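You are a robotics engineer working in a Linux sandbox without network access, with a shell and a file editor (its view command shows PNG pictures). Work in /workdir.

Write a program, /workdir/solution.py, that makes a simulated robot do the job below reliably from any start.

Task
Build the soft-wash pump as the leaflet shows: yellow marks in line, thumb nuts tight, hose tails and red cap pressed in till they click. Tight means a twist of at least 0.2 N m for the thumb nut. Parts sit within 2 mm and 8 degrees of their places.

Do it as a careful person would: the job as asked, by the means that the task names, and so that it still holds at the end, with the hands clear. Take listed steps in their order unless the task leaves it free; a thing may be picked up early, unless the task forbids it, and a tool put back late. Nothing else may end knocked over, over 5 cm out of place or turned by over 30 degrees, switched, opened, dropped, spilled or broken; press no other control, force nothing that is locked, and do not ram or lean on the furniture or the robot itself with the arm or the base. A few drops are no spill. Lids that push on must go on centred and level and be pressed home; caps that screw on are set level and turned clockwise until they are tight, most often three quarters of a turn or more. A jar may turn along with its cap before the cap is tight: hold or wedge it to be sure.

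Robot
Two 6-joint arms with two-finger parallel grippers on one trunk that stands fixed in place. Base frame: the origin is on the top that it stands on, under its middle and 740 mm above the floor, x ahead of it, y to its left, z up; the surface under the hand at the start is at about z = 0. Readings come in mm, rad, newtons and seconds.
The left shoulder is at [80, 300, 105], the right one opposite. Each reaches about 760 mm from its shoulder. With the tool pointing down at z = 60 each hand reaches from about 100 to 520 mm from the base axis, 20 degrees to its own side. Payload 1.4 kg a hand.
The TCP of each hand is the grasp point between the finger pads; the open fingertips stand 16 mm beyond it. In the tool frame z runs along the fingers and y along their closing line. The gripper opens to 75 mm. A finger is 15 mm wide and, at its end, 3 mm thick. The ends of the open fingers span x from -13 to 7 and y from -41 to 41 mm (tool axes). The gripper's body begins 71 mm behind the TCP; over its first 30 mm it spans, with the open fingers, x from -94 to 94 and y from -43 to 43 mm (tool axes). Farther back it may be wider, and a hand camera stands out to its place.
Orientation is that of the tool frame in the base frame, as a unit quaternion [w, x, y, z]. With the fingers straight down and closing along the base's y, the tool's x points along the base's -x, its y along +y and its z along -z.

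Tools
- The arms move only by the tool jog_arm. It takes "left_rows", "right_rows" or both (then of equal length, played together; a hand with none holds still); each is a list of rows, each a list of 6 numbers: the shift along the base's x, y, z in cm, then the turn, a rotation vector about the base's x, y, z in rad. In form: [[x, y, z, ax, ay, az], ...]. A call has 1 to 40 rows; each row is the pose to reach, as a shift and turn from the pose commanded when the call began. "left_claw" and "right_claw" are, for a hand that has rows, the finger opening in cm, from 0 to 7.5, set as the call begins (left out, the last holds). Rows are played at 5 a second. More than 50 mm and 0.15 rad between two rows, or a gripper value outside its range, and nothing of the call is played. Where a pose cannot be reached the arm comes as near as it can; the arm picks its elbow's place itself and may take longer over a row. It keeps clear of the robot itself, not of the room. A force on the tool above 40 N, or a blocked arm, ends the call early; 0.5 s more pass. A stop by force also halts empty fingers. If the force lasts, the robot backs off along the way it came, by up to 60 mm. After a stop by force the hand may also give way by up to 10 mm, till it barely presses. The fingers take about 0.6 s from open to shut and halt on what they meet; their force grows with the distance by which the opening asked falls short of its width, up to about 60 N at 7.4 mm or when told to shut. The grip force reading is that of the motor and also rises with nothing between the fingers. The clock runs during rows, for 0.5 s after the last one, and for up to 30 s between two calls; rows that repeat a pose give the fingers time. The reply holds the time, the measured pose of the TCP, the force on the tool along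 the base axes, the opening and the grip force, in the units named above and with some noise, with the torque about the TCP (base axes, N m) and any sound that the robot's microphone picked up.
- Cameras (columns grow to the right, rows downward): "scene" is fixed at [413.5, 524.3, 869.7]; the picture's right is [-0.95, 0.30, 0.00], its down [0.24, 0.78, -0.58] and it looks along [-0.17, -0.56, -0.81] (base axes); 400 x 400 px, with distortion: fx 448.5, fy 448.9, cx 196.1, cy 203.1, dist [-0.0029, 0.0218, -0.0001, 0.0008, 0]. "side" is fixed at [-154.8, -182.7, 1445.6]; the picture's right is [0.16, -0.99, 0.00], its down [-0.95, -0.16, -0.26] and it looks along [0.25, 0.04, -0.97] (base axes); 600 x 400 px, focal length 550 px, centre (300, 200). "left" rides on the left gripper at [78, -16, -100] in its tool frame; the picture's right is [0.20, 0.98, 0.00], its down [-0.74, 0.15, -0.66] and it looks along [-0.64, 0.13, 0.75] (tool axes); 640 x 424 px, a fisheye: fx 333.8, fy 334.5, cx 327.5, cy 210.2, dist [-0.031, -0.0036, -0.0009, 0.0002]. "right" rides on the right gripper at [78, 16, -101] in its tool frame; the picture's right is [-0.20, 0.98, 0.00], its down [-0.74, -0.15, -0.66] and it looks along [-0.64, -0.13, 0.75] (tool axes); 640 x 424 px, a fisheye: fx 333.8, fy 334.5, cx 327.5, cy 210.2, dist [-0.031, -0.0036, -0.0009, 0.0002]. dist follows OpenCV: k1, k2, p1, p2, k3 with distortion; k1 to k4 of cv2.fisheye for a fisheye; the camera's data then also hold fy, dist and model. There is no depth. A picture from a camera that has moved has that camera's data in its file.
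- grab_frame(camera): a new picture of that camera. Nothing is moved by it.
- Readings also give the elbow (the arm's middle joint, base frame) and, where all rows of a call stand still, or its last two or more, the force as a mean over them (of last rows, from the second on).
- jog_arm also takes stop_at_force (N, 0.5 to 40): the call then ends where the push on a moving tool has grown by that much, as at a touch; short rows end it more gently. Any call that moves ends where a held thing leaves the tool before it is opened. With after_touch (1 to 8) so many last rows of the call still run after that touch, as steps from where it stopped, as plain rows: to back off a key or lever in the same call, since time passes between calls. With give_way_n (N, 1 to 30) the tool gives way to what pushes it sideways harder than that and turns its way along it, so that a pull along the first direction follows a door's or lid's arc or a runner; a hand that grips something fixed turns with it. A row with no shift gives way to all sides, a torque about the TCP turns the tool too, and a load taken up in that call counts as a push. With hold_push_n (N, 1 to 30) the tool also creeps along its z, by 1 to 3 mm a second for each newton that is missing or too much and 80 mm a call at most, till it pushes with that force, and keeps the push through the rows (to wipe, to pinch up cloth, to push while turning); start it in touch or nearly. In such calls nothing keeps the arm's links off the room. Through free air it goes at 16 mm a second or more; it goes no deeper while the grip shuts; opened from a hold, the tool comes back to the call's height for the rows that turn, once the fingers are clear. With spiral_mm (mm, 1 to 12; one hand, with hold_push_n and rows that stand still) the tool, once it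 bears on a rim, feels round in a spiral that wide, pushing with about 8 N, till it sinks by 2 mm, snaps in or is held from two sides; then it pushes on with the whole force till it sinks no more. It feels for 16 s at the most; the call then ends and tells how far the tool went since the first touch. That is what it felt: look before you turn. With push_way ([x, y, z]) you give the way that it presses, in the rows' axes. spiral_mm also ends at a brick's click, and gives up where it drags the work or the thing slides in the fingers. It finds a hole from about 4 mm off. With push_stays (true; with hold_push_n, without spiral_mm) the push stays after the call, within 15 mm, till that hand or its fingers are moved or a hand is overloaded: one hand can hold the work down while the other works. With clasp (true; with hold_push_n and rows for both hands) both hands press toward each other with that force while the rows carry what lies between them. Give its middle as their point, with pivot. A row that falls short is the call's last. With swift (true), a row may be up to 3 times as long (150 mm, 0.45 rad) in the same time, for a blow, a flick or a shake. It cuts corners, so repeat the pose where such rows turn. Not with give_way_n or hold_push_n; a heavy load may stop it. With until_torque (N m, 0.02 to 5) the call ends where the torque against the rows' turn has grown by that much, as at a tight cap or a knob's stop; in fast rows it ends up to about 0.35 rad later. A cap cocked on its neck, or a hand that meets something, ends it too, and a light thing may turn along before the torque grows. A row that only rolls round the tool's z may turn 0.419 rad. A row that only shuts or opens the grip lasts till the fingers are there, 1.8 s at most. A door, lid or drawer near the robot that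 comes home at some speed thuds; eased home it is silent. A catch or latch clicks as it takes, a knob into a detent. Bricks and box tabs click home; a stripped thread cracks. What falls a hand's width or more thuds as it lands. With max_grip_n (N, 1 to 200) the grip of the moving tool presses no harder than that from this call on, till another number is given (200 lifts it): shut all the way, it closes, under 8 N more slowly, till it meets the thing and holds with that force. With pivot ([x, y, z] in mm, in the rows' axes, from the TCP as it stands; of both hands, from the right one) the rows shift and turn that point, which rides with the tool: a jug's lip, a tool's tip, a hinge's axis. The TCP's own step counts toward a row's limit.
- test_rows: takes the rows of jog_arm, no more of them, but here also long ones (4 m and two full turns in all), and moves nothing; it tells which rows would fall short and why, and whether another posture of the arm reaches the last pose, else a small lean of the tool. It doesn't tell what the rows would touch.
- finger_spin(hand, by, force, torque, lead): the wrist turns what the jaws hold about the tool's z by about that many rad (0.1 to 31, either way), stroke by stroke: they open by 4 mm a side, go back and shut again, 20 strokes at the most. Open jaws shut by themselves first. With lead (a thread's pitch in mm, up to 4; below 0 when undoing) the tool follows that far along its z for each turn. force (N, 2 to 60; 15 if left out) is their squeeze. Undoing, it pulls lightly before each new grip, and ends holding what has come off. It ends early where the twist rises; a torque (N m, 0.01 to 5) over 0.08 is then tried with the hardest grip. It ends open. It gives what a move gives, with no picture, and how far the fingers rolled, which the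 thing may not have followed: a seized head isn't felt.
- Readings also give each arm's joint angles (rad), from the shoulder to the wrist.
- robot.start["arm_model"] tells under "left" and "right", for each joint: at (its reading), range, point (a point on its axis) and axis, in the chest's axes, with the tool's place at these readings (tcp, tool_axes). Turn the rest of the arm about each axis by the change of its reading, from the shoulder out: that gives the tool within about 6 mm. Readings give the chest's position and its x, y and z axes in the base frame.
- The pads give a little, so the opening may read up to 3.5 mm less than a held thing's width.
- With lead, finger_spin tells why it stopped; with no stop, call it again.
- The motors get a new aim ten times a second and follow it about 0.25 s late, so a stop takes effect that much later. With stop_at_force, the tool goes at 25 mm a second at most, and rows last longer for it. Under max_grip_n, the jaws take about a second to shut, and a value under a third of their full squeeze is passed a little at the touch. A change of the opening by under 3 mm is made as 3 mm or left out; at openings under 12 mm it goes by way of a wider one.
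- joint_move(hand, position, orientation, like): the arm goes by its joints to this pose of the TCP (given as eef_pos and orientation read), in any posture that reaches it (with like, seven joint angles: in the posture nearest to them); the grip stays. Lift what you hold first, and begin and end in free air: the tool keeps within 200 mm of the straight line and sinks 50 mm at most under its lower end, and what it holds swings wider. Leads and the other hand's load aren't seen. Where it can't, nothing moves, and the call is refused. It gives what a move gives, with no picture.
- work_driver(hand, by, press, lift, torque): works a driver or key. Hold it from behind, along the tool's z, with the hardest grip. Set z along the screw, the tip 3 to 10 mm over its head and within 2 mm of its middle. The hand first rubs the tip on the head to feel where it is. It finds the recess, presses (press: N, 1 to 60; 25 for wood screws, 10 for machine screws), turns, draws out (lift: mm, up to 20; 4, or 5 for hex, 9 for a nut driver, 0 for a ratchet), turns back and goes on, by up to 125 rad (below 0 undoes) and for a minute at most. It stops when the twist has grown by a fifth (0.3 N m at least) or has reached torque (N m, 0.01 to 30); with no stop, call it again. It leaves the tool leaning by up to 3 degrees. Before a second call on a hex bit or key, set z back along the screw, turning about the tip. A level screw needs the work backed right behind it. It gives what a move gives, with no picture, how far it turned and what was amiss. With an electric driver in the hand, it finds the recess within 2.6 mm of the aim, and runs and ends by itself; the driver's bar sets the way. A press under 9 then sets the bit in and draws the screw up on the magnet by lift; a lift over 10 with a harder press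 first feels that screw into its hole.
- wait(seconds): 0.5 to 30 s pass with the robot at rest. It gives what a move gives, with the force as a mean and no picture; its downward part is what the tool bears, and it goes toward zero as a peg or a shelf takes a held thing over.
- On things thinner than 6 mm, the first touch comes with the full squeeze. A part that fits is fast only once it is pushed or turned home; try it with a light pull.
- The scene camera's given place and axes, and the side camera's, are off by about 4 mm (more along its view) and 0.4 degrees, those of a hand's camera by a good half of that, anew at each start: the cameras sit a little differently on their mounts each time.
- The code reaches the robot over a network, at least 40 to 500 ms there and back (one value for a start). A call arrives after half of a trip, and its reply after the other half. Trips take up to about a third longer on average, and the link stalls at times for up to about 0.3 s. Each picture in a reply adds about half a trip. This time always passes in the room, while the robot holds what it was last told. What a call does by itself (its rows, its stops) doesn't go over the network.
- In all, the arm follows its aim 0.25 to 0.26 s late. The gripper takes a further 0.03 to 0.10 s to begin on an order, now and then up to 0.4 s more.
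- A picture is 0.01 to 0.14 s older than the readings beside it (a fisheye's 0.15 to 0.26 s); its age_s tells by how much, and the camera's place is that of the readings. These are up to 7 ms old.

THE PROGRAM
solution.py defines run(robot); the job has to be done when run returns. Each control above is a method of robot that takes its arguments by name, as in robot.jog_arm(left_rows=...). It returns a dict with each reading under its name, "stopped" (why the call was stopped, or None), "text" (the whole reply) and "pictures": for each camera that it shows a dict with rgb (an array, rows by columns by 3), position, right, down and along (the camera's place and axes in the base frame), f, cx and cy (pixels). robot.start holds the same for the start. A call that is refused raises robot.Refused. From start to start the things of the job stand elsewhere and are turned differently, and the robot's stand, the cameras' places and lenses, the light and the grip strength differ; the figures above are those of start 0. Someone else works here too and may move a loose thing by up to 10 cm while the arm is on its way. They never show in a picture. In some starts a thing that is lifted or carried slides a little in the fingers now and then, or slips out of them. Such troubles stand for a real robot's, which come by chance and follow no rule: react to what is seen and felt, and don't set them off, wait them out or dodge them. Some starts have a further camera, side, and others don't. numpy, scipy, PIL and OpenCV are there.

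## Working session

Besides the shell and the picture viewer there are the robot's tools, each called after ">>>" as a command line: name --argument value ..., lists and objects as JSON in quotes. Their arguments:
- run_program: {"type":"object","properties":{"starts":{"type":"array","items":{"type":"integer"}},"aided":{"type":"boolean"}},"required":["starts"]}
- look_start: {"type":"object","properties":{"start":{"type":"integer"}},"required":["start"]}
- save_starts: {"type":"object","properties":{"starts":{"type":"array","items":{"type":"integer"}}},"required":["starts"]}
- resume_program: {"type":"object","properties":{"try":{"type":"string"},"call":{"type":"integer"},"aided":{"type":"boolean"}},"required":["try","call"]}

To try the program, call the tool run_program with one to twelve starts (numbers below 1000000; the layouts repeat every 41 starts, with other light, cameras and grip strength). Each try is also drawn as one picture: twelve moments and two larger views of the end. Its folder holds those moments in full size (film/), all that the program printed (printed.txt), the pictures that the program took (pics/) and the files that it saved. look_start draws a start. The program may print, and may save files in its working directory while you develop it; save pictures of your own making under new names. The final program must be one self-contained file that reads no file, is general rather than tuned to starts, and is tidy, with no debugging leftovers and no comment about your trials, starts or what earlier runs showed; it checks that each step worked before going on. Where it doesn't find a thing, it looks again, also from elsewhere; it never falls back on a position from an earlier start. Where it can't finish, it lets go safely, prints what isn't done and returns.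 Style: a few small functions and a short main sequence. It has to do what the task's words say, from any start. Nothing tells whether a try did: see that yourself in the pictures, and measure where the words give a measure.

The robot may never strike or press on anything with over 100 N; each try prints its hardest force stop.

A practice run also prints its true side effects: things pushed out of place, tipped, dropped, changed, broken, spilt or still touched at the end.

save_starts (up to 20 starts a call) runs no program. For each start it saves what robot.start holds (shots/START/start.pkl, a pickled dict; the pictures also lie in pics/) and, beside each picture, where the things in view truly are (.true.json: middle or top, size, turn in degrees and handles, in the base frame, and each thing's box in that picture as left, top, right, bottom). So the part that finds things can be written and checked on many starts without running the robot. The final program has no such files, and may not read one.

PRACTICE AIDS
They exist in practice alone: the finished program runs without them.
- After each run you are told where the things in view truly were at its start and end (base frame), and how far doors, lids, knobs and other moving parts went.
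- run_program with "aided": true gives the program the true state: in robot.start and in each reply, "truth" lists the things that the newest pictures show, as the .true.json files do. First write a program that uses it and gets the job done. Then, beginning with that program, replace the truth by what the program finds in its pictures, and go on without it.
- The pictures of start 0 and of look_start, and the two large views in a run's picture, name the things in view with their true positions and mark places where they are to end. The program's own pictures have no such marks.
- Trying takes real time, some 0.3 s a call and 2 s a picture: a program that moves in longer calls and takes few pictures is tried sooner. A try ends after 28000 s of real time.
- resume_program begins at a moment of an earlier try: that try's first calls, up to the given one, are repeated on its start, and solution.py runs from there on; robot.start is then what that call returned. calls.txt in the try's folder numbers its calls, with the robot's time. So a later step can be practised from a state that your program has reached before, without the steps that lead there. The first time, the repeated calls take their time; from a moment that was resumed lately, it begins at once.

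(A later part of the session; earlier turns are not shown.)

```bash
cd /workdir && cat src/l_grasps.py src/m_handling.py
```

```text
# ---------------------------------------------------------------- choosing grasps

# The band of a part that is gripped: its heights, its width and its distance from the axis.
Hold = namedtuple("Hold", "low high width aside", defaults=(0,))
HOLDS = {"housing": Hold(0, 20, 18, 43), "diaphragm": Hold(4, 16, 15.8), "plate": Hold(20, 30, 21.8),
         "cover": Hold(18, 34, 38), "bearing": Hold(0, 12, 32), "piston": Hold(6.8, 15.6, 17.8),
         "inlet": Hold(6, 16, 15.4), "outlet": Hold(6, 16, 15.4), "nut": Hold(20, 32, 25.6),
         "tail": Hold(10, 22, 16.5), "cap": Hold(0, 24, 31.6)}
Move = namedtuple("Move", "arm grasp hold stop")
SIDES = 36
AROUND = np.array([standing((0, 0, 0), yaw) for yaw in np.arange(SIDES) * 2 * np.pi / SIDES])
PICK_SLACK, RELEASE_SLACK, HOVER, NEVER = 14.0, 6.0, 40.0, 1e3


@functools.lru_cache(None)
def grasps_of(kind):
    """Tool poses in the part's axes, by style and by side, and how poor the hold of each style is."""
    hold, styles, costs = HOLDS[kind], [], []
    band = np.array([(x, 0, z) for x in (-2, 0, 2) for z in np.linspace(hold.low, hold.high, 21)])
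    slips = np.array([(0, 0, 0), (2.5, 0, 0), (-2.5, 0, 0), (0, 0, 3.5)])
    pitches = np.arange(-0.8, 0.85, 0.1) if kind in PLATES else np.arange(-2.75, 2.8, 0.125)
    for pitch, share, depth, aside in itertools.product(pitches, (0.35, 0.5, 0.7), (13, 11, 8, 4), {hold.aside, -hold.aside}):
        turn = rot((0, -pitch, 0)) @ TOOL_DOWN
        tool = pose(turn, (0, aside, hold.low + share * (hold.high - hold.low)) - turn @ (2.5 if depth > 9 else 0.5, 0, depth))
        x, _, z = np.moveaxis(apply(inv(tool), band) + slips[:, None], -1, 0)
        inside = (x < FINGER_EDGE) & (z < 16) & (z > -12) & (x > np.maximum(z - 19, -10))
        overlaps = (hold.high - hold.low) * inside.mean(1)
        if overlaps[0] > 4.5:
            styles.append(tool)
            costs.append(10 * np.exp(-overlaps / 4).mean() + 1.5 * abs(pitch) + 4 * max(0, pitch - 1.1))
    return AROUND @ np.array(styles)[:, None], np.array(costs)


def strain(scene, arm, tools, gaps, rise, bodies):
    """How near the arm comes to its limits and to things when it sinks to these poses, with the two finger gaps."""
    flat = tools.reshape(-1, 4, 4)
    cost = np.full(len(flat), NEVER)
    corners = np.r_[FINGER_BALLS[[0, 2, -1]] + (0, gaps[0] / 2, 0, 0), [(88, 18, -108, 21)]]
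    corners = np.r_[corners, corners * (1, -1, 1, 1)]
    good = np.flatnonzero((flat[:, 2, :3] @ corners[:, :3].T + flat[:, 2, 3:] - corners[:, 3]).min(1) > 0)
    paths = arm.solve(np.array([pose(None, UP * height) @ flat[good] for height in (0, 3, rise / 2, rise)]))
    room = np.minimum(arm.chain.room(paths), 1.35 - np.abs(paths[..., 4])).min(0)
    clear, home = np.where(room > 0.04, 99.0, -1), scene.other(arm).home
    for path, gap in zip(paths, gaps * 2):
        if (clear > 0.5).any():
            clear[clear > 0.5] = np.minimum(clear[clear > 0.5], scene.clearance(arm, path[clear > 0.5], gap, bodies, others=home))
    cost[good] = np.where(clear > 0.5, 8 * np.exp(-clear.clip(0) / 1.5) + 6 * np.exp(-room.clip(0) / 0.08)
                          + 0.4 * paths[0, :, 4] ** 2 + 0.1 * paths[0, :, 5] ** 2, NEVER)
    return cost.reshape(tools.shape[:-2])


def free_spots(scene, thing):
    """Places on the mat with room for the thing: one between the arms, one before each, then any."""
    spots = np.array([(x, y, 0.0) for x in range(90, 480, 15) for y in range(-540, 541, 15)])
    room = scene.gaps(spots + 5 * UP, 0.0, scene.bodies(thing), 200, floor=False) - thing.shape.radius
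    aims = [(220, 0, 0), (280, 250, 0), (280, -250, 0)]
    while True:
        aim = aims.pop(0) if aims else np.r_[scene.dice.uniform((120, -400), (450, 400)), 0]
        spot = spots[np.argmax(4 * room.clip(None, 45) - 500 * (room < 15) - np.linalg.norm(spots - aim, axis=1))]
        room[np.linalg.norm(spots - spot, axis=1) < 40] = 0
        yield spot


class Stop:
    """A pose in which a part can be left, that in which it then rests, and the cost of each grasp for both."""

    def __init__(self, release, rest, leave, take):
        self.release, self.rest, self.leave, self.take = release, rest, leave, take


def grasp_costs(scene, kind, frame, slacks, rise, bodies):
    tools, gaps = frame @ grasps_of(kind)[0], [HOLDS[kind].width + slack for slack in slacks]
    return np.array([strain(scene, arm, tools, gaps, rise, bodies) for arm in scene.arms])


def stops_at(scene, thing, spot):
    """The poses in which the thing could be put down at the spot, to be gripped anew."""
    shape, bodies = thing.shape, scene.bodies(thing)

    def costs(frame):
        return grasp_costs(scene, thing.kind, frame, [PICK_SLACK] * 2, HOVER, bodies)

    rest = standing(spot)
    if thing.kind in PLATES:
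        cost = costs(rest)
        return [Stop(*[rest @ AROUND[k]] * 2, *[np.roll(cost, -k, 2)] * 2) for k in range(SIDES)]
    stops = [Stop(rest, rest, *[costs(rest)] * 2)] if thing.kind != "tail" else []
    if lean(thing.frame) > 0.5:
        tilt = max(tilt for tilt in KINDS[thing.kind].rests if tilt < 2)
        for yaw in scene.dice.uniform(0, 2 * np.pi) + np.arange(6) * np.pi / 3:
            rest = shape.resting(tilt, yaw, spot)
            take = costs(rest)
            release = shape.resting(tilt + 0.33, yaw, spot) if lean(thing.frame) > 2.5 else rest
            stops.append(Stop(release, rest, take if release is rest else costs(release), take))
    return stops


def shunned(scene, thing, tools):
    """A cost for tool poses that are like those that were tried in vain."""
    return sum(8 * np.exp(((tools[..., :3, :3] * vain[:3, :3]).sum((-2, -1)) - 3) / 0.15) for vain in scene.failures(thing))


def plan_move(scene, thing, seats, rise):
    """The move that takes the thing toward its seat, with the stop to leave it at if it can't go straight there."""
    kind, grasps, hold_costs = thing.kind, grasps_of(thing.kind)[0], grasps_of(thing.kind)[1][:, None]

    def link(take, leave):
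        return take + hold_costs + (leave if kind in PLATES else leave.min(2, keepdims=True))

    start = grasp_costs(scene, kind, thing.frame, [PICK_SLACK] * 2, HOVER, scene.bodies())
    goal = np.min([grasp_costs(scene, kind, seat, (RELEASE_SLACK, 0), rise, scene.bodies(thing)) for seat in seats], 0)
    best, stop, stops = link(start, goal), None, []
    for tries, spot in zip(range(7), free_spots(scene, thing)):
        if best.min() < 9 + 4 * tries or start.min() >= NEVER:
            break
        stops += stops_at(scene, thing, spot)
        to_go = np.array([link(each.take, goal).min() for each in stops])
        for near in [stops[k] for k in np.argsort(to_go)[:4]]:
            to_go = np.minimum(to_go, [link(each.take, near.leave).min() + 5 + to_go[stops.index(near)] for each in stops])
        for each, rest in zip(stops, to_go):
            costs = link(start, each.leave) + 5 + rest
            if costs.min() < best.min():
                best, stop = costs, each
    tools = thing.frame @ grasps
    for _ in range(60):
        arm, style, side = np.unravel_index((best + shunned(scene, thing, tools)).argmin(), best.shape)
        if best[arm, style, side] >= NEVER:
            break
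        if scene.arms[arm].may_reach(tools[style, side]):
            note(None, 'cost', best[arm, style, side], start[arm, style, side], np.arctan2(-grasps[style, side][2, 0], -grasps[style, side][2, 2]))
            return Move(scene.arms[arm], grasps[style, side], HOLDS[kind], stop)
        scene.vain.append(tools[style, side])
        best[arm, style, side] = NEVER
    return None


def plan_rescue(scene, thing):
    """A move that only gets a small part out of a tight place, gripped askew by any of its steps or by its ends."""
    def tools(values):
        yaw, roll, pitch, height, depth = values.reshape(5, -1)
        frames = np.tile(np.eye(4), (len(yaw), 1, 1))
        frames[:, :3, :3] = spins(2, yaw) @ spins(0, roll) @ spins(1, pitch) @ TOOL_DOWN
        frames[:, :3, 3] = apply(thing.frame, np.outer(height, UP)) - frames[:, :3, 2] * depth[:, None] - 2.5 * frames[:, :3, 0]
        return frames

    def cost(values, arm, hold):
        frames = tools(values)
        paths = arm.solve(np.concatenate([pose(None, UP * height) @ frames for height in (0, 15, HOVER)]))
        clear = scene.clearance(arm, paths, hold.width + PICK_SLACK, others=scene.other(arm).home)
        clear = np.minimum(clear, 40 * arm.chain.room(paths) - 1).reshape(3, -1).min(0)
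        skew = np.arcsin(np.abs(frames[:, :3, 1] @ thing.frame[:3, 2])) - LEVEL * (hold.width == thing.shape.height)
        return 4 * skew ** 2 + 4 * values[1] ** 2 - clear.clip(None, 3.5) + shunned(scene, thing, frames) / 4

    half, options = thing.shape.height / 2, []
    holds = [Hold(low, high, 2 * radius) for _, _, low, high, radius in thing.shape.solids]
    for arm, hold in itertools.product(scene.arms, holds + [Hold(half - 4, half + 4, 2 * half)]):
        bounds = [(-np.pi, np.pi), (-0.5, 0.5), (-1.1, 1.1), (hold.low + 3, hold.high - 3), (8, 13)]
        best = differential_evolution(cost, bounds, (arm, hold), "randtobest1bin", 30, 20, polish=False, vectorized=True,
                                      updating="deferred", seed=scene.dice)
        note(None, 'RESCUE', arm.name, hold.width, best.fun, best.x)
        options.append((best.fun, Move(arm, inv(thing.frame) @ tools(best.x)[0], hold, None)))
    least, move = min(options, key=lambda option: option[0])
    return move if least < 2 else None


# ---------------------------------------------------------------- picking up and putting down

def lose(scene, thing, place):
    """Forgets where the thing is, so that it will be looked for."""
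    scene.loose = [other for other in scene.loose if other is not thing]
    scene.last_seen = place
    return Trouble(f"the {thing.kind} is not where it was")


def inspect(scene, shots, thing):
    """The part that pictures from close by show at the thing's place, or None if the last one shows none."""
    shot, others = shots[-1], scene.bodies(thing)
    read_unexplained(scene, shots, thing)
    start = search_edges(shot, thing.body, thing.frame, 25, others)[0]
    near = fit_edges([shot], thing.body, start, RESTING, others=others, guess=thing.frame).frame
    near = shifted(thing.frame, near[:3, 3] - thing.frame[:3, 3])
    if thing.kind in PLATES:
        found = turn_plate(shots, thing.kind, near, others)
        found.frame = min(found.frame @ turns_of(thing.kind), key=lambda frame: np.linalg.norm(between(near, frame)[3:]))
    else:
        found = small_part(scene, shots, KINDS, KINDS[thing.kind].hue, thing.middle, others, Thing(thing.kind, near))
        found.frame = aligned(pose(thing.frame[:3, :3], found.frame[:3, 3]), found.frame[:3, 2])
    note(shot, 'INSPECT', thing.kind, found.kind, found.middle - thing.middle, 57.3 * np.linalg.norm(between(thing.frame, found.frame)[3:]), found.edges, found.fill, draw=[(found.body, found.frame, others)])
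    plain = found.edges > 0.35 and fill(shot, found.kind, found.frame) > 0.45 * KINDS[found.kind].share
    return found if plain else None


def alike(thing, found):
    return (found is not None and found.kind == thing.kind and np.linalg.norm(found.middle - thing.middle) < 18
            and np.linalg.norm(between(thing.frame, found.frame)[3:]) < 0.22)


def approach(scene, arm, thing, grasp):
    """Brings the hand over the thing and makes sure that it lies as was thought, in doubt also from above.

    Gives the picture from over the thing.
    """
    shot = look_from(scene, arm, arm.solve(shifted(thing.frame @ grasp, UP * HOVER)))
    found = inspect(scene, [shot], thing)
    postures = [] if alike(thing, found) else view_postures(scene, arm, thing.middle, (160, 240), (0.85, 1.45), 15000)
    if len(postures):
        nearest = postures[np.linalg.norm(postures - arm.aim, axis=1).argmin()]
        found = inspect(scene, [shot, look_from(scene, arm, nearest)], thing)
    if found is None:
        raise lose(scene, thing, thing.middle)
    if not alike(thing, found):
        scene.loose[scene.loose.index(thing)] = found
        scene.vain.pop()
        raise Trouble(f"the {thing.kind} lies otherwise than was thought")
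    thing.frame = found.frame
    return look_from(scene, arm, arm.solve(shifted(thing.frame @ grasp, UP * HOVER))) if len(postures) else shot


def locate(scene, shots, thing, reach):
    """Fits a resting thing anew in pictures from close by, the last of which is new."""
    views, others = [shot.close_up() for shot in shots], scene.bodies(thing)
    start = search_edges(views[-1], thing.body, thing.frame, reach, others)[0]
    fit = fit_edges(views, thing.body, start, RESTING, others=others, guess=thing.frame)
    note(shots[-1], 'locate', thing.kind, between(thing.frame, fit.frame) * DEG, fit, draw=[(thing.body, fit.frame, others)])
    if fit.share < 0.3:
        raise lose(scene, thing, thing.middle)
    thing.frame = fit.frame


def pick(scene, thing, move):
    arm, grasp, hold, _ = move
    scene.vain.append(thing.frame @ grasp)
    take_turn(scene, arm, hold.width + PICK_SLACK)
    shots = [approach(scene, arm, thing, grasp)]
    locate(scene, shots, thing, 8)
    arm.glide(shifted(thing.frame @ grasp, UP * 12))
    arm.settle(0.015, 8)
    shots.append(look(scene, arm))
    locate(scene, shots, thing, 8)
    for _ in range(3):
        free = arm.reach(thing.frame @ grasp)
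        locate(scene, shots + [look(scene, arm)], thing, 4)
        miss = arm.away_from(thing.frame @ grasp)
        if not (free and 1.8 < miss < 10):
            break
    found = inv(arm.tool()) @ thing.frame
    if miss < 6:
        arm.grip(0)
    note(None, 'gap', arm.gap, hold.width, arm.reply[arm.name + '_gripper_force'], miss)
    if not -4.5 < arm.gap - hold.width < 2.5:
        arm.grip(hold.width + PICK_SLACK)
        arm.glide(shifted(arm.tool(), UP * HOVER))
        raise Trouble(f"the {thing.kind} was missed")
    arm.held = Thing(thing.kind, squeezed(found, grasp, hold))
    arm.held.width = hold.width
    scene.loose.remove(thing)
    scene.vain.pop()
    arm.glide(shifted(arm.tool(arm.aim), UP * HOVER), 12, 0)
    refit_held(scene, look(scene, arm), 1.0)


def squeezed(frame, grasp, hold):
    """A part's frame in the tool's axes once the closing fingers have centred it and turned it square."""
    band = pose(None, UP * (hold.low + hold.high) / 2)
    frame = aligned(frame @ band, unit(frame[:3, 2] * ((0, 1, 0) if abs(frame[1, 2]) > 0.85 else (1, 0, 1))))
    frame[1, 3] = (inv(grasp) @ band)[1, 3]
    return frame @ inv(band)


def check_grip(scene, arm):
    if arm.gap < arm.held.width - 5:
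        thing, arm.held = arm.held, None
        raise lose(scene, thing, arm.tool()[:3, 3])


def refit_held(scene, shot, sideways=0.2):
    """Measures where the part sits in the fingers, between which it can slide and tilt."""
    arm, held = shot.arm, shot.arm.held
    check_grip(scene, arm)
    view, tool = shot.close_up(), arm.tool(shot.angles)
    others, guess = scene.pump() if held.kind not in PLATES else [], tool @ held.frame
    axes, turn = np.kron(np.eye(2), tool[:3, :3]), 0.04 if held.kind in PLATES else 0.015
    prior = axes @ np.diag(np.array([0.5, sideways, 0.5, turn, turn, turn]) ** -2) @ axes.T
    starts = [guess, search_edges(view, held.body, guess, 16, others)[0]]
    starts += [guess @ standing((0, 0, 0), yaw) for yaw in (-0.2, -0.1, 0.1, 0.2) if held.kind in PLATES]
    fits = [fit_edges([view], held.body, start, prior, (4, 3, 2, 2), others, guess) for start in starts]
    fit = max(fits, key=lambda fit: fit.share + (fit is fits[0]) * (0.03 if held.kind in PLATES else 0.1))
    note(shot, 'held', between(held.frame, inv(tool) @ fit.frame) * DEG, *fits, draw=[(held.body, fit.frame, others)])
    held.frame = inv(tool) @ fit.frame


def let_go(scene, arm, rise):
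    arm.grip(arm.held.width + RELEASE_SLACK + 1)
    arm.held = None
    arm.glide(shifted(arm.tool(arm.aim), UP * rise), 10)


def best_tool(scene, arm, frames, rise):
    """The tool pose that brings the held part to one of the frames most easily, or None."""
    tools = frames @ inv(arm.held.frame)
    costs = strain(scene, arm, tools, [arm.held.width + RELEASE_SLACK, arm.gap], rise, scene.bodies())
    if costs.min() < NEVER: note(None, 'best tool', costs.min())
    return tools[costs.argmin()] if costs.min() < NEVER else None


def other_stops(scene, thing):
    """Any stops at which the thing can rest, on free spots."""
    for spot, tilt in itertools.product(itertools.islice(free_spots(scene, thing), 10), KINDS[thing.kind].rests):
        for yaw in np.arange(12 if thing.kind in PLATES or 0 < tilt < FLIPPED else 1) * np.pi / 6:
            yield Stop(*[thing.shape.resting(tilt, yaw, spot)] * 2, None, None)


def put_down(scene, arm, *planned):
    """Leaves the held part at the planned stop, or else at any other; a little above it if the fingers are in the way."""
    kind = arm.held.kind
    for stop, above in itertools.product([*planned, *other_stops(scene, arm.held)], (0, 3, 6)):
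        tool = best_tool(scene, arm, shifted(stop.release, UP * above) @ (AROUND[:1] if kind in PLATES else AROUND), HOVER)
        if tool is not None:
            break
    else:
        raise Trouble(f"no place was found to put the {kind} down")
    park(scene, scene.other(arm))
    travel(scene, arm, arm.solve(shifted(tool, UP * HOVER)))
    check_grip(scene, arm)
    arm.glide(shifted(tool, UP * 8))
    arm.settle(0.015, 8)
    arm.glide(shifted(tool, -UP), 3)
    let_go(scene, arm, HOVER)
    scene.loose.append(Thing(kind, stop.rest))
```

```bash
cd /workdir && cat src/n_seating.py src/o_nuts.py src/p_pressing.py src/z_main.py
```

```text
# ---------------------------------------------------------------- seeing a part and its seat

PUMP_SPREAD = np.array([3, 3, 3, 0.012, 0.012, 0.012])
HELD_SPREAD = np.array([2, 2, 2, 0.025, 0.025, 0.025])


def hands_in(scene, shot):
    """The held part and the other arm, which may hide things in a shot that was just taken."""
    return [(arm.held.shape, arm.tool() @ arm.held.frame) for arm in scene.arms if arm.held] + scene.other(shot.arm).body()


def sight_pump(scene, shot):
    """The pose of the pump in a picture from close by; if that shows too little of it, where it was before."""
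    others = hands_in(scene, shot)
    start = search_edges(shot, scene.built, scene.motor.frame, 12, others)[0]
    fit = fit_edges([shot], scene.built, start, PUMP_SPREAD, (5, 4, 3, 2, 2), others, scene.motor.frame)
    note(shot, 'pump', between(scene.motor.frame, fit.frame) * DEG, fit, draw=[(scene.built, fit.frame, others)])
    return fit if fit.share > 0.45 else Fit(scene.motor.frame, np.zeros((6, 6)), 0.0, 0)


def sight_held(scene, arm, shot, pump, offset):
    """How far a picture shows the held part from the offset that it should have from the pump, and the weight of that."""
    guess, shape = pump.frame @ offset, arm.held.shape
    view, others = shot.close_up() if shot.arm is arm else shot, [(body, pump.frame @ at) for body, at in scene.built]
    if shot.arm is not arm:
        others += [(body, guess @ inv(arm.tool() @ arm.held.frame) @ frame) for body, frame in arm.body()]
    found = pose(guess[:3, :3], search_edges(view, arm.held.body, guess, 12, others)[0][:3, 3])
    stayed, slid = (fit_edges([view], arm.held.body, start, HELD_SPREAD / 2, (4, 3, 2, 2), others) for start in (guess, found))
    fit = slid if slid.share > stayed.share + 0.1 else stayed
    note(shot, 'part', between(guess, fit.frame) * DEG, stayed, slid, draw=[(arm.held.body, fit.frame, others)])
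    lever, size = np.eye(6), np.hypot(shape.radius, shape.height / 2)
    lever[:3, 3:] = np.cross(np.eye(3), guess[:3, 3] - pump.frame[:3, 3]).T
    depth = np.r_[guess[:3, 3] - shot.frame[:3, 3], 0, 0, 0] * 0.3 / size
    doubt = (np.linalg.inv(fit.information + np.diag((5 * HELD_SPREAD) ** -2.0)) + np.outer(depth, depth)
             + lever @ np.linalg.inv(pump.information + np.diag(PUMP_SPREAD ** -2.0)) @ lever.T
             + np.diag([0.3] * 3 + [0.4 / size] * 3) ** 2)
    return between(guess, fit.frame), np.linalg.inv(doubt) * (fit.share > 0.45 and fit.count > 12)


def sight_seat(scene, arm, seat, shots):
    """The tool pose that seats the held part, and where the part is from its seat, by the holder's picture and others."""
    check_grip(scene, arm)
    pumps = [sight_pump(scene, shot) for shot in shots]
    part, target = arm.tool() @ arm.held.frame, pumps[0].frame @ seat.frame
    seen = [sight_held(scene, arm, shot, pump, inv(pumps[0].frame) @ part) for shot, pump in zip(shots, pumps)]
    step = np.linalg.solve(sum(weight for _, weight in seen) + np.diag(HELD_SPREAD ** -2.0), sum(w @ miss for miss, w in seen))
    arm.held.frame = inv(arm.tool()) @ twisted(part, step)
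    offset = inv(target) @ twisted(part, step)
    note(shots[0], 'OFFSET', seat.kind, offset[:3, 3] - UP * seat.lead, rotvec(offset[:3, :3]) * 57.3, 'step', step * DEG, arm.force)
    yaw = heading(aligned(offset, UP)[:3, 0])
    yaw = np.round(yaw / THIRD) * THIRD if seat.kind in PLATES else yaw
    return target @ standing((0, 0, 0), yaw) @ inv(arm.held.frame), offset[:3, 3]


def post_watcher(scene, arm, tools):
    """Brings the other hand's camera to see the held part across the holder's view; gives the arms that now see it."""
    watcher, part = scene.other(arm), arm.tool() @ arm.held.frame
    first, others = unit(part[:3, 3] - (arm.tool() @ arm.lens())[:3, 3]), scene.pump() + scene.uprights() + arm.body()

    def merit(angles):
        eye = (watcher.tool(angles) @ watcher.lens())[:3, 3]
        points = apply(part, arm.held.shape.edges(apply(inv(part), eye))[0])
        seen = ~(hidden(eye, points, [(arm.held.shape, part)], 0.35) | hidden(eye, points, others, -2.5))
        return seen.mean() * (np.cross(first, unit(part[:3, 3] - eye)) ** 2).sum() / np.linalg.norm(part[:3, 3] - eye) ** 0.7

    watcher.grip(0, rows=1)
    postures = view_postures(scene, watcher, part[:3, 3], (170, 290), (0.15, 1.0), 15000, 400)
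    for tool in tools:
        if len(postures):
            postures = postures[scene.clearance(watcher, postures, 0, others=arm.solve(tool)) > 15]
    note(None, 'WATCH', len(postures), np.array(sorted(map(merit, postures))[::-1][:3]) * 1000)
    for angles in sorted(postures, key=merit, reverse=True)[:3]:
        with contextlib.suppress(Trouble):
            travel(scene, watcher, angles)
            watcher.settle(0.015, 6)
            return [arm, watcher]
    park(scene, watcher)
    return [arm]


def height_in_shot(scene, shot, seat):
    """How high the part last built stands over its seat, or None if the shot does not show it there."""
    pump, body = sight_pump(scene, shot), [(SHAPES[seat.kind], ALONE)]
    target, others = pump.frame @ seat.frame, [(shape, pump.frame @ at) for shape, at in scene.built[:-1]] + hands_in(scene, shot)
    if pump.share > 0.55:
        scene.motor.sightings.append(Sighting(shot, pump))
    fits = [fit_edges([shot], body, shifted(target, UP * height), [0.4, 0.4, 3, 0.02, 0.02, 0.02], (3, 2, 2), others)
            for height in (0, 3, 6, 10)]
    fit = max(fits, key=lambda fit: fit.share * (fit.count > 20))
    note(shot, 'SEATED', seat.kind, *['%.1f/%.2f' % ((inv(target) @ fit.frame)[2, 3], fit.share) for fit in fits], fit.count, draw=[(body, fit.frame, others)])
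    return (inv(target) @ fit.frame)[2, 3] if fit.share > 0.55 and fit.count > 20 else None


def height_over_seat(scene, arms, seat, most):
    """The least such height in pictures from where the hands are and then from elsewhere, till one is at most so much.

    A part that is not in its seat at all has to be looked for.
    """
    heights = []
    for arm, elsewhere in [(arm, False) for arm in arms] + [(arms[0], True)] * 3:
        postures = view_postures(scene, arm, apply(scene.motor.frame @ seat.frame, UP * 10), (150, 230), (0.5, 1.1)) if elsewhere else []
        if len(postures):
            take_turn(scene, arm)
        height = height_in_shot(scene, look_from(scene, arm, postures[0]) if len(postures) else look(scene, arm), seat)
        heights += [] if height is None else [height]
        if height is not None and height <= most:
            break
    if not heights:
        scene.built.pop()
        raise lose(scene, Thing(seat.kind, seat.frame), scene.motor.middle)
    return min(heights)


# ---------------------------------------------------------------- seating a part

def bear_along(arm, frames, forces, shakes):
    """Leads the tool through the poses while the held part bears down with the forces."""
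    path = arm.solve(np.array(frames))
    push = np.outer(forces, arm.bend(path[-1], arm.held.frame[:3, 3], -UP))
    arm.play([*(path + push + arm.tremor(shakes)), path[-1] + push[-1]])


def rub_in(arm, rim, depth, turn):
    """Sets the part on the rim of its guide and rubs it round in a growing spiral; tells whether it sank that deep."""
    heights, force = np.array([3, 3, 3, 2.5, 2, 1, 0, -1, -2, -2, -2, -2, -2]), 2.5
    bear_along(arm, [shifted(rim, UP * height) for height in heights], force * (-heights / 2).clip(0), np.r_[0.018, 0.015, 0.012, [0.009] * 10])
    middle = shifted(rim, -0.5 * (arm.tool()[:3, 3] - rim[:3, 3]).clip(-2, 2) * (1, 1, 0))
    for steps in np.arange(48).reshape(4, 12):
        note(None, 'peck', arm.tool()[:3, 3] - rim[:3, 3], force, arm.force)
        height = arm.tool()[2, 3] - rim[2, 3]
        if height < -depth:
            return True
        force = min(7, force + 1.5) if height > 1.2 else max(4, force)
        bear_along(arm, [shifted(middle, polar(0.9 * np.sqrt(k + 1), turn + k * np.pi / 3, -2)) for k in steps], [force] * 12, [0.009] * 12)
    note(None, 'peck', arm.tool()[:3, 3] - rim[:3, 3], force, arm.force)
    return arm.tool()[2, 3] - rim[2, 3] < -depth


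def sink(arm, tool, shake, beyond=5.0):
    """Lowers the tool by short steps to beyond the pose, for as long as it follows."""
    for _ in range(12):
        height = arm.tool()[2, 3] - tool[2, 3]
        arm.glide(shifted(tool, UP * max(height - 12, -beyond)), 3, shake)
        if height - 12 < -beyond or arm.tool()[2, 3] - tool[2, 3] > height - 2:
            return


def hover(scene, arm, seat, tool, eyes):
    """Holds the part just over its guide, and gives the tool pose that seats it."""
    for height in (5, 10, 16, 24):
        arm.glide(shifted(tool, UP * (seat.lead + height)), 4, 0.014)
        if arm.tool()[2, 3] > tool[2, 3] + seat.lead + 2:
            break
    arm.glide(shifted(tool, UP * (seat.lead + 5)))
    arm.settle()
    return sight_seat(scene, arm, seat, [look(scene, each) for each in eyes])[0]


def ease_home(scene, arm, seat, tool, eyes):
    """Lowers a part that has met its guide, shaking it if it sticks; tells whether the pictures show it nearly home."""
    for shake in (0.008, 0.018, 0.026):
        sink(arm, tool, shake)
        tool, offset = sight_seat(scene, arm, seat, [look(scene, each) for each in eyes])
        if np.hypot(*offset[:2]) > 3 or not -3 < offset[2] < seat.lead - 0.5:
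            return False
        if offset[2] < min(seat.slide + 4, 0.55 * seat.lead):
            return True
        arm.glide(shifted(tool, UP * (offset[2] + min(2, seat.lead - offset[2] - 1))), 3, shake)
    return False


def insert(scene, arm, seat):
    """Brings the held part over its seat and lowers it into or onto its guide.

    Gives the arms whose cameras see it, and the tool pose at which it is home.
    """
    rise = rise_over(seat)
    tools = (best_tool(scene, arm, pose(None, UP * above) @ release_frames(scene, seat), rise) for above in (0, 2))
    tool = next((tool for tool in tools if tool is not None), None)
    if tool is None:
        raise Trouble(f"the {seat.kind} sits badly in the fingers")
    shot = look_from(scene, arm, arm.solve(shifted(tool, UP * rise)))
    refit_held(scene, shot)
    tool = sight_seat(scene, arm, seat, [shot])[0]
    arm.glide(shifted(tool, UP * (seat.lead + 5)))
    checkpoint(scene, 'hover%d' % len(scene.built))
    eyes = post_watcher(scene, arm, [tool, shifted(tool, UP * (rise + 10))])
    for turn in range(4):
        tool = hover(scene, arm, seat, tool, eyes)
        if rub_in(arm, shifted(tool, UP * seat.lead), min(2.5, 0.55 * seat.lead), turn) and ease_home(scene, arm, seat, tool, eyes):
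            return eyes, tool
    hover(scene, arm, seat, tool, eyes)
    raise Trouble(f"the {seat.kind} did not go in")


def fetch(scene, seat):
    """Picks up a part for the seat, by way of stops on the mat if its first grasp won't do; gives the arm."""
    for _ in range(6):
        thing = seek(scene, seat.kind)
        move = plan_move(scene, thing, release_frames(scene, seat)[:3 if seat.kind in PLATES else 1], rise_over(seat))
        rescue = plan_rescue(scene, thing) if move is None and seat.kind not in PLATES else None
        if move is None and rescue is None:
            lose(scene, thing, thing.middle)
            raise Trouble(f"no grasp was found for the {seat.kind}")
        note(None, 'PLAN', seat.kind, (move or rescue).arm.name, thing.middle, move and move.stop and move.stop.rest[:3, 3])
        pick(scene, thing, move or rescue)
        if rescue:
            put_down(scene, rescue.arm)
        elif move.stop:
            put_down(scene, move.arm, move.stop)
        else:
            return move.arm
    raise Trouble(f"the {seat.kind} could not be gripped the right way up")


def take_back(scene, arm, seat, held, tool):
    """Grips a part that is stuck in its guide as it was gripped before, and draws it out."""
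    take_turn(scene, arm, held.width + RELEASE_SLACK + 1)
    travel(scene, arm, arm.solve(shifted(tool, UP * rise_over(seat))))
    arm.settle()
    arm.reach(tool)
    arm.grip(0)
    arm.held = held
    scene.built.pop()
    arm.glide(shifted(tool, UP * rise_over(seat)), 4)


def mount(scene, seat):
    """Fetches a part and leaves it in its seat."""
    arm = fetch(scene, seat)
    most = 1.8 + (seat.slide if seat.kind in LEDGES else 0)
    for _ in range(3):
        for each in scene.arms:
            each.clicks = 0
        eyes, tool = insert(scene, arm, seat)
        held = arm.held
        let_go(scene, arm, rise_over(seat) + 5)
        scene.built.append((held.shape, seat.frame))
        height = height_over_seat(scene, eyes[::-1], seat, most)
        if height <= most:
            return calibrate(scene)
        note(None, 'NOT SEATED', height)
        take_back(scene, arm, seat, held, shifted(tool, UP * height))
    raise Trouble(f"the {seat.kind} does not go down")


# ---------------------------------------------------------------- screwing the nuts down

NUT_PITCH, NUT_TRAVEL = 1.0, 6.0
FREE_TWIST = 0.12  # the most that the joints' friction shows while the nut runs free, in N m
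FULL_TWIST = 0.55


def clockwise_run(costs):
    """The sides, in clockwise order, of the longest run on which the hand is well free."""
    free = np.r_[False, np.tile(costs[::-1] < 3, 2), False]
    runs = np.flatnonzero(np.diff(free)).reshape(-1, 2)
    first, end = max(runs, key=np.diff, default=(0, 0))
    return (SIDES - 1 - np.arange(first, min(end, first + SIDES))) % SIDES


def plan_strokes(scene, nut):
    """The arm, and the grasps through which it turns the nut farthest in one stroke."""
    grasps, hold_costs = grasps_of("nut")
    costs = grasp_costs(scene, "nut", nut, [PICK_SLACK] * 2, 25, scene.bodies())
    options = [(arm, grasps[style], clockwise_run(cost), hold_costs[style])
               for arm, styles in zip(scene.arms, costs) for style, cost in enumerate(styles)]
    arm, sides, run, _ = max(options, key=lambda option: len(option[2]) - 1.5 * option[3])
    if len(run) < 4:
        raise Trouble("the hands have no room to turn the nut")
    return arm, sides[run]


def stroke(arm, nut, grasps):
    """Grips the nut, turns it clockwise till the twist is full, opens and swings back.

    Gives the twist at the end, or None if the grip failed, and the share of the stroke that was made.
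    """
    claw, width = arm.name + "_claw", HOLDS["nut"].width
    path = arm.solve(nut @ grasps)
    path = np.vstack([path[0]] + [arm.stretch(a, b) for a, b in zip(path[:-1:2], path[2::2])])
    turned_all = arm.play([path[0]] * 4 + [*path, path[-1], path[-1]], until_torque=FULL_TWIST, **{claw: 0})
    twist = arm.reply[arm.name + "_moment"][2] if turned_all else FULL_TWIST if "torque grew" in arm.reply["text"] else None
    twist = twist if abs(arm.gap - width) < 4 else None
    reached = np.abs(path - arm.aim).max(1).argmin()
    note(None, 'stroke', reached, len(path), twist, arm.gap, arm.force)
    arm.play([arm.aim] * 4 + [*arm.stretch(arm.aim, path[reached])[:-1], *path[reached::-1], path[0]], **{claw: (width + PICK_SLACK) / 10})
    if not turned_all:
        arm.settle(0.012, 6)
    return twist, reached / (len(path) - 1)


def tighten(scene, seat):
    """Screws down the nut that stands on its stud, till it resists in three strokes running."""
    home = seat._replace(frame=shifted(seat.frame, -UP * NUT_TRAVEL))
    arm, grasps = plan_strokes(scene, scene.motor.frame @ home.frame)
    grasps = grasps[:(len(grasps) - 1) // 2 * 2 + 1]
    note(None, 'strokes', arm.name, len(grasps), np.arctan2(-grasps[0][2, 0], -grasps[0][2, 2]), grasps[0][:3, 3])
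    height, lead = scene.built[-1][1][2, 3] - home.frame[2, 3], NUT_PITCH * (len(grasps) - 1) / SIDES
    take_turn(scene, arm, HOLDS["nut"].width + PICK_SLACK)
    shot = look_from(scene, arm, arm.solve(shifted(scene.motor.frame @ seat.frame @ grasps[0], UP * 25)))
    nut = sight_pump(scene, shot).frame @ home.frame
    arm.glide(shifted(nut, UP * height) @ grasps[0])
    arm.settle()
    twists, tight = [], False
    while not tight and len(twists) < 1.5 * NUT_TRAVEL / lead:
        twist, share = stroke(arm, shifted(nut, UP * height), grasps)
        if twist is None:
            break
        twists.append(twist)
        height = max(0.0, height - share * lead)
        tight = len(twists) > 2 and min(twists[-3:]) > min(np.median(twists), FREE_TWIST) + 0.1
    arm.glide(shifted(arm.tool(arm.aim), UP * 30))
    scene.built[-1] = (SHAPES["nut"], home.frame)
    height = height_over_seat(scene, [arm], home, 1.5)
    if height > 1.5 or not tight:
        scene.built[-1] = (SHAPES["nut"], shifted(home.frame, UP * max(0.0, height)))
        raise Trouble("the nut did not get tight")


# ---------------------------------------------------------------- pressing the cap and the hose tails home

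# The height of the face that the fingertips bear on, and the width of what they hold above it.
Ledge = namedtuple("Ledge", "height width")
LEDGES = {"cap": Ledge(23.5, 0.0), "tail": Ledge(21.5, 11.4)}
HARDEST_PUSH = 34.0


def plan_press(scene, kind, frame):
    """The arm, and its tool's pose in the part's axes, that bear down on the part with the least strain."""
    ledge, point = LEDGES[kind], frame[:3, 3] + UP * LEDGES[kind].height
    turns = [rot((0, -pitch, 0)) @ TOOL_DOWN for pitch in np.arange(-0.8, 0.85, 0.1)]
    tips = [min((turn @ (x, 0, FINGER[0, 0]) for x in (FINGER[0, 1], FINGER_EDGE)), key=lambda tip: tip[2]) for turn in turns]
    poses = (AROUND @ np.array([pose(turn, UP * (ledge.height + 2) - tip) for turn, tip in zip(turns, tips)])[:, None])
    options = []
    for arm in scene.arms:
        costs = strain(scene, arm, frame @ poses, [ledge.width + 10] * 2, 25, scene.bodies())
        for at, cost in zip(poses[costs < NEVER], costs[costs < NEVER]):
            angles = arm.solve(frame @ at)
            bend = arm.bend(angles, apply(inv(frame @ at), point), -UP * HARDEST_PUSH)
            if arm.chain.room(angles + bend) > 0:
                options.append((cost + 20 * np.linalg.norm(bend), arm, at))
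    if not options:
        raise Trouble(f"the hands have no room to press the {kind}")
    note(None, 'press plan', min(options, key=lambda option: option[0])[0], len(options))
    return min(options, key=lambda option: option[0])[1:]


def bear_down(arm, tool, point):
    """Pushes straight down at a point of the tool, harder and harder till there is a click; then eases off."""
    for force in np.linspace(4, HARDEST_PUSH, 11):
        sunk = tool[2, 3] - arm.tool()[2, 3]
        angles = arm.solve(shifted(tool, -UP * sunk))
        aim = angles + arm.bend(angles, point, -UP * force)
        if arm.clicks or sunk > 12 or not arm.play([*arm.stretch(arm.aim, aim), *(aim + arm.tremor([0.006] * 3)), aim, aim]):
            break
        note(None, 'press', force, between(tool, arm.tool()) * DEG, arm.force, arm.gap)
    arm.play([*arm.stretch(arm.aim, arm.angles, 0.5), arm.angles])


def press_home(scene, seat):
    """Presses the part that stands in its seat till it clicks."""
    if any(arm.clicks for arm in scene.arms):
        return
    ledge, start = LEDGES[seat.kind], shifted(seat.frame, UP * seat.slide)
    arm, at = plan_press(scene, seat.kind, scene.motor.frame @ start)
    note(None, 'PRESS', arm.name, np.arctan2(-at[2, 0], -at[2, 2]))
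    take_turn(scene, arm, ledge.width + 10)
    shot = look_from(scene, arm, arm.solve(shifted(scene.motor.frame @ start @ at, UP * 25)))
    tool = sight_pump(scene, shot).frame @ start @ at
    arm.glide(shifted(tool, 4 * UP), 4)
    arm.settle(0.012, 8)
    tool = sight_pump(scene, look(scene, arm)).frame @ start @ at
    arm.reach(tool)
    arm.grip(0)
    bear_down(arm, tool, apply(inv(at), UP * ledge.height))
    arm.grip(ledge.width + 10)
    arm.glide(shifted(tool, UP * 25))
    if height_over_seat(scene, [arm], seat, 1.5) > 1.5 or not arm.clicks:
        raise Trouble(f"the {seat.kind} did not click")


# ---------------------------------------------------------------- the job

TRIES = 10


def prepare(scene):
    """Finds the motor, learns the arms' errors by it, and finds the parts."""
    if scene.motor is None:
        find_motor(scene)
    for arm in scene.arms:
        learn_errors(scene, arm)
    for _ in range(2):
        if missing(scene):
            look_over_bench(scene)


def free_hands(scene):
    """Lifts both hands clear and puts down what they hold."""
    for arm in scene.arms if scene.motor else []:
        if arm.held is not None:
            arm.glide(shifted(arm.tool(), UP * 20))
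            put_down(scene, arm)
        arm.sweep(lifted(scene, arm, arm.aim))


def add_part(scene, seat):
    """Takes a step of the leaflet on from where it stands."""
    if len(scene.built) == scene.done + 1:
        mount(scene, seat)
    if seat.kind == "nut":
        tighten(scene, seat)
    elif seat.kind in LEDGES:
        press_home(scene, seat)


def persist(scene, step, *details):
    """Does a step, and begins it anew with free hands for as long as it fails."""
    for attempt in range(TRIES):
        try:
            if attempt:
                free_hands(scene)
            return step(scene, *details)
        except (Trouble, scene.robot.Refused) as trouble:
            note(None, 'TROUBLE', trouble)
            print(f"Trying again: {trouble}")
    raise Trouble("a step failed too often")


def build(scene):
    for seat in STEPS[scene.done:]:
        persist(scene, add_part, seat)
        scene.done += 1
        checkpoint(scene, scene.done)


def run(robot):
    scene = restore(robot, SAVED) if SAVED else Scene(robot)
    try:
        if not SAVED: persist(scene, prepare); checkpoint(scene, 0)
        build(scene)
        print("The pump is built.")
    except (Trouble, robot.Refused) as trouble:
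        print(f"Stopped, as {trouble}. Not done:", ", ".join(seat.kind for seat in STEPS[scene.done:]))
    if scene.motor is not None:
        with contextlib.suppress(Trouble, robot.Refused):
            free_hands(scene)
            for arm in scene.arms:
                park(scene, arm)
```

```bash
cd /workdir && cp -r src /tmp/src_040 && cat ed.py q23.py aid.py dbg.py dev.py
```

```text
def sub(f,a,b):
    f='/workdir/src/'+f+('' if f.endswith('.py') else '.py') if '/' not in f and f[1]=='_' else f
    s=open(f).read(); assert a in s,(f,a); open(f,'w').write(s.replace(a,b,1))
def cut(f,a,b,new):
    """replaces from the start of a up to (not including) b; b=None: to the end"""
    f='/workdir/src/'+f+('' if f.endswith('.py') else '.py') if '/' not in f and f[1]=='_' else f
    s=open(f).read(); i=s.index(a); j=len(s) if b is None else s.index(b,i+1); open(f,'w').write(s[:i]+new+s[j:])
# gather close-up shots of pistons and valves, with the true pose class
from dev import *
import re
FL={3:[('piston',410,-6)],36:[('piston',301,104)],19:[('inlet',315,8),('inlet',293,-9)]}
out=[]
for d in sorted(glob.glob('runs/03[3-9]_*')+glob.glob('runs/040_*')):
    try: arms,L=load(d.split('/')[-1])
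    except Exception as e: continue
    lay=int(d.split('start')[1])%41
    LOG=pickle.load(open(d+'/log.pkl','rb'))[1]
    for n,e in enumerate(LOG):
        t=[t for t in e['text'] if t.startswith('INSPECT')]
        if not t or t[0].split()[1] not in('piston','inlet','outlet') or 'fits' not in e: continue
        body,frame=e['fits'][0]; kind=t[0].split()[1]
        if body[0][0]!=kind: continue
        mid=apply(frame,UP*8)
        odd=[k for k in FL.get(lay,[]) if k[0]==kind and np.hypot(mid[0]-k[1],mid[1]-k[2])<18]
        s=L[n]
        out.append(dict(run=d[5:],n=n,kind=kind,frame=frame,odd=odd,text=t[0],share=float(t[0].split()[-2]),fill=float(t[0].split()[-1])))
pickle.dump(out,open('/tmp/insp.pkl','wb'))
print(len(out)); 
for o in out:
    if o['odd'] or lean(o['frame'])>0.3: print(o['run'],o['n'],o['odd'],round(57.3*lean(o['frame'])),o['text'])


NAME={'cam bearing':'bearing','diaphragm piston':'piston','inlet valve':'inlet','outlet valve':'outlet','thumb nut':'nut','hose tail':'tail','drive housing':'housing','diaphragm plate':'diaphragm','valve plate':'plate','pump cover':'cover'}
def thing_of(t):
    k = NAME.get(t['name']) or ('cap' if 'cap' in t['name'] else None)
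    if k is None: return None
    yaw = t['yaw'] + (90 if k in PLATES else 180 if k == 'nut' else 0)
    th = Thing(k, SHAPES[k].resting(np.radians(t['tilt']), np.radians(yaw), np.array(t['centre']) * (1, 1, 0)))
    th.frame[2, 3] += t['centre'][2] - th.middle[2] if abs(t['centre'][2] - th.middle[2]) > 2.5 else 0
    return th


import pickle as _pk, traceback as _tb, io as _io, os as _os, base64 as _b64, zlib as _zl
np.set_printoptions(suppress=True, linewidth=200, precision=1)
LOG, MOVES, DEG, NOTES = [], [], np.array([1, 1, 1, 57.3, 57.3, 57.3]), []
_shot = Arm.shot
def _s(self):
    s = _shot(self)
    s.n = len(LOG)
    LOG.append(dict(h=self.name, angles=s.angles, gap=self.gap, frame=s.frame, errors=self.errors.copy(), t=self.reply['time_s'], masked=np.packbits(s.masked), draw=[], text=[], truth=TRUTH[0]))
    return s
Arm.shot = _s
CALLS = [0]
def note(shot, *items, draw=()):
    def f(x):
        if isinstance(x, Fit): return 'sh %.2f/%d' % (x.share, x.count)
        if isinstance(x, float): return '%.2f' % x
        return str(x)
    text = ' '.join(map(f, items))
    NOTES.append('c%d ' % CALLS[0] + ('#%d ' % shot.n if shot is not None else '') + text)
    if shot is not None:
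        LOG[shot.n]['text'].append(text); LOG[shot.n]['others'] = getattr(shot, 'others', None)
        for bodies, frame, others in draw:
            view = shot.close_up() if len(bodies) == 1 and bodies[0][0] is not SHAPES['motor'] else shot
            LOG[shot.n]['draw'].append(view.outline([(s, frame @ a) for s, a in bodies], others)[1].astype(np.float32))
            LOG[shot.n].setdefault('fits', []).append(([(next(k for k in SHAPES if SHAPES[k] is s), a) for s, a in bodies], frame))
class _Proxy:
    def __init__(s, r): s.r = r; s.start = r.start; s.Refused = r.Refused
    def __getattr__(s, name):
        fn = getattr(s.r, name)
        def call(**o):
            rep = fn(**o); CALLS[0] += 1
            if 'truth' in rep: TRUTH[0] = rep['truth']
            if name in ('grab_frame', 'test_rows'): return rep
            for l in rep['text'].split('\n'):
                if l and not (l.startswith(('left_', 'right_', 'time_s', 'chest', 'head pan')) or 'joints allow' in l): note(None, '  !', l[:300])
            return rep
        return call
TRUTH = [None]
_play = Arm.play
def _p(self, path, **o):
    a0, q0 = self.aim, self.angles
    r = _play(self, path, **o)
    MOVES.append(dict(c=CALLS[0], h=self.name, aim0=a0, q0=q0, path=np.array(path), q=self.angles, o=o, force=self.force, moment=self.reply[self.name + '_moment'], gap=self.gap))
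    return r
Arm.play = _p
class _P(_pk.Pickler):
    def persistent_id(s, o):
        if isinstance(o, _Proxy): return 'robot'
        if isinstance(o, type) and globals().get(o.__name__) is o and o.__module__ == Arm.__module__: return 'class ' + o.__name__
        if isinstance(o, Shape):
            for k in SHAPES:
                if SHAPES[k] is o: return 'shape ' + k
        if isinstance(o, Shot): return 'none'
        if isinstance(o, dict) and 'pictures' in o: return 'reply'
def checkpoint(scene, name):
    b = _io.BytesIO(); _P(b).dump((CALLS[0], scene)); open('cp_%s.pkl' % name, 'wb').write(b.getvalue()); note(None, 'CHECKPOINT', name)
def restore(robot, data):
    class U(_pk.Unpickler):
        def persistent_load(s, i): return robot if i == 'robot' else robot.start if i == 'reply' else None if i == 'none' else globals()[i[6:]] if i[0] == 'c' else SHAPES[i[6:]]
    CALLS[0], scene = U(_io.BytesIO(data)).load()
    scene.vain = []
    return scene
_run = run
def run(robot):
    try:
        _run(_Proxy(robot))
    except Exception:
        note(None, _tb.format_exc()); print(_tb.format_exc()[-600:])
    open('notes.txt', 'w').write('\n'.join(NOTES) + '\n')
    _pk.dump(({k: v for k, v in robot.start.items() if k != 'truth'}, LOG, MOVES), open('log.pkl', 'wb'))
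TRIES = 5
import glob,pickle,json,sys
exec(''.join(open(f).read() for f in sorted(glob.glob('/workdir/src/[a-y]_*.py'))))
np.set_printoptions(suppress=True,linewidth=200,precision=2)
def draw(shot,bodies,others=(),crop=None,sc=2,text='',at=None):
    _,px,_=shot.outline(bodies,others) if bodies else (0,np.zeros((0,2)),0)
    im=(255*(shot.rgb[:,:,::-1].clip(0,255)/255.)**0.65).astype(np.uint8); im[shot.masked]=im[shot.masked]*0.8+(0,0,40)
    if crop:
        m=at if at is not None else ((px.min(0)+px.max(0))/2 if len(px) else np.array([320,150])); M=np.array([[sc,0,crop/2*sc-sc*m[0]],[0,sc,crop/2*sc-sc*m[1]]]); size=(int(crop*sc),)*2
    else: M=np.array([[sc,0,0],[0,sc,0.]]); size=(int(640*sc),int(424*sc))
    im=cv2.warpAffine(im,M,size,flags=cv2.INTER_CUBIC)
    for u in px@M[:,:2].T+M[:,2]: cv2.circle(im,tuple(np.round(u).astype(int)),0 if sc<1.5 else 1,(255,255,0),-1)
    cv2.putText(im,text,(3,12),0,0.42,(0,255,255),1); return im
def sheet(ims,cols,name='a'):
    ims=list(ims)
    while len(ims)%cols: ims.append(ims[0]*0)
    cv2.imwrite(f'/workdir/v/{name}.png',np.vstack([np.hstack(ims[i:i+cols]) for i in range(0,len(ims),cols)]))

class FakeRobot:
    def __init__(s,st): s.start=st
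def load(run):
    d=glob.glob(f'/workdir/runs/{run}')[0]
    st,LOG=pickle.load(open(d+'/log.pkl','rb'))[:2]
    if 'right' not in st['pictures'] or 'left' not in st['pictures']: st=pickle.load(open('/workdir/shots/%s/start.pkl'%d.split('start')[-1],'rb'))
    arms={h:Arm(FakeRobot(st),h) for h in HANDS}
    fs=sorted([f for f in glob.glob(d+'/pics/*.png') if not f.split('/')[-1].startswith('000_') and f.endswith(('left.png','right.png'))],key=lambda f:int(f.split('/')[-1].split('_')[0]))
    fs=fs[-len(LOG):]
    class L:
        def __len__(s): return len(LOG)
        def __getitem__(s,i):
            e=LOG[i]; pic=dict(st['pictures'][e['h']]); pic['rgb']=cv2.imread(fs[i])[:,:,::-1]
            sh=Shot(pic); a=arms[e['h']]; sh.arm,sh.angles,sh.gap,sh.frame,sh.n,sh.e=a,e['angles'],e['gap'],e['frame'],i,e
            a.errors=e['errors']; sh.masked=np.unpackbits(e['masked']).reshape(424,640)>0; sh.file=fs[i]; return sh
    return arms,L()

import io,time
def checkpoint_of(path):
    st=pickle.load(open(path.rsplit('/',1)[0]+'/log.pkl','rb'))[0]; robot=FakeRobot(st)
    class U(pickle.Unpickler):
        def persistent_load(s,i): return robot if i=='robot' else st if i=='reply' else None if i=='none' else globals()[i[6:]] if i[0]=='c' else SHAPES[i[6:]]
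    sc=U(open(path,"rb")).load()[1]; sc.vain=[]; return sc
def note(*a,**k): pass
DEG=np.array([1,1,1,57.3,57.3,57.3])
```

```bash
cd /workdir && ls runs | tail -5 && ls runs/040* | head -20 && cat nn.sh
```

```text
040_start278
040_start281
040_start282
040_start284
040_start285
runs/040_start245:
calls.txt
cp_0.pkl
cp_1.pkl
cp_10.pkl
cp_11.pkl
cp_12.pkl
cp_13.pkl
cp_14.pkl
cp_15.pkl
cp_16.pkl
cp_17.pkl
cp_18.pkl
cp_2.pkl
cp_3.pkl
cp_4.pkl
cp_5.pkl
cp_6.pkl
cp_7.pkl
cp_8.pkl
#!/bin/bash
# nn.sh RUN from-pattern nth count : notes from the nth match on
awk -v p="$2" -v n="${3:-1}" '$0~p{k++} k>=n' runs/$1/notes.txt | grep -v "miss \|stops so\|guesses\|CHECKPOINT" | sed 's/  */ /g' | cut -c1-${5:-140} | head -${4:-30}
```

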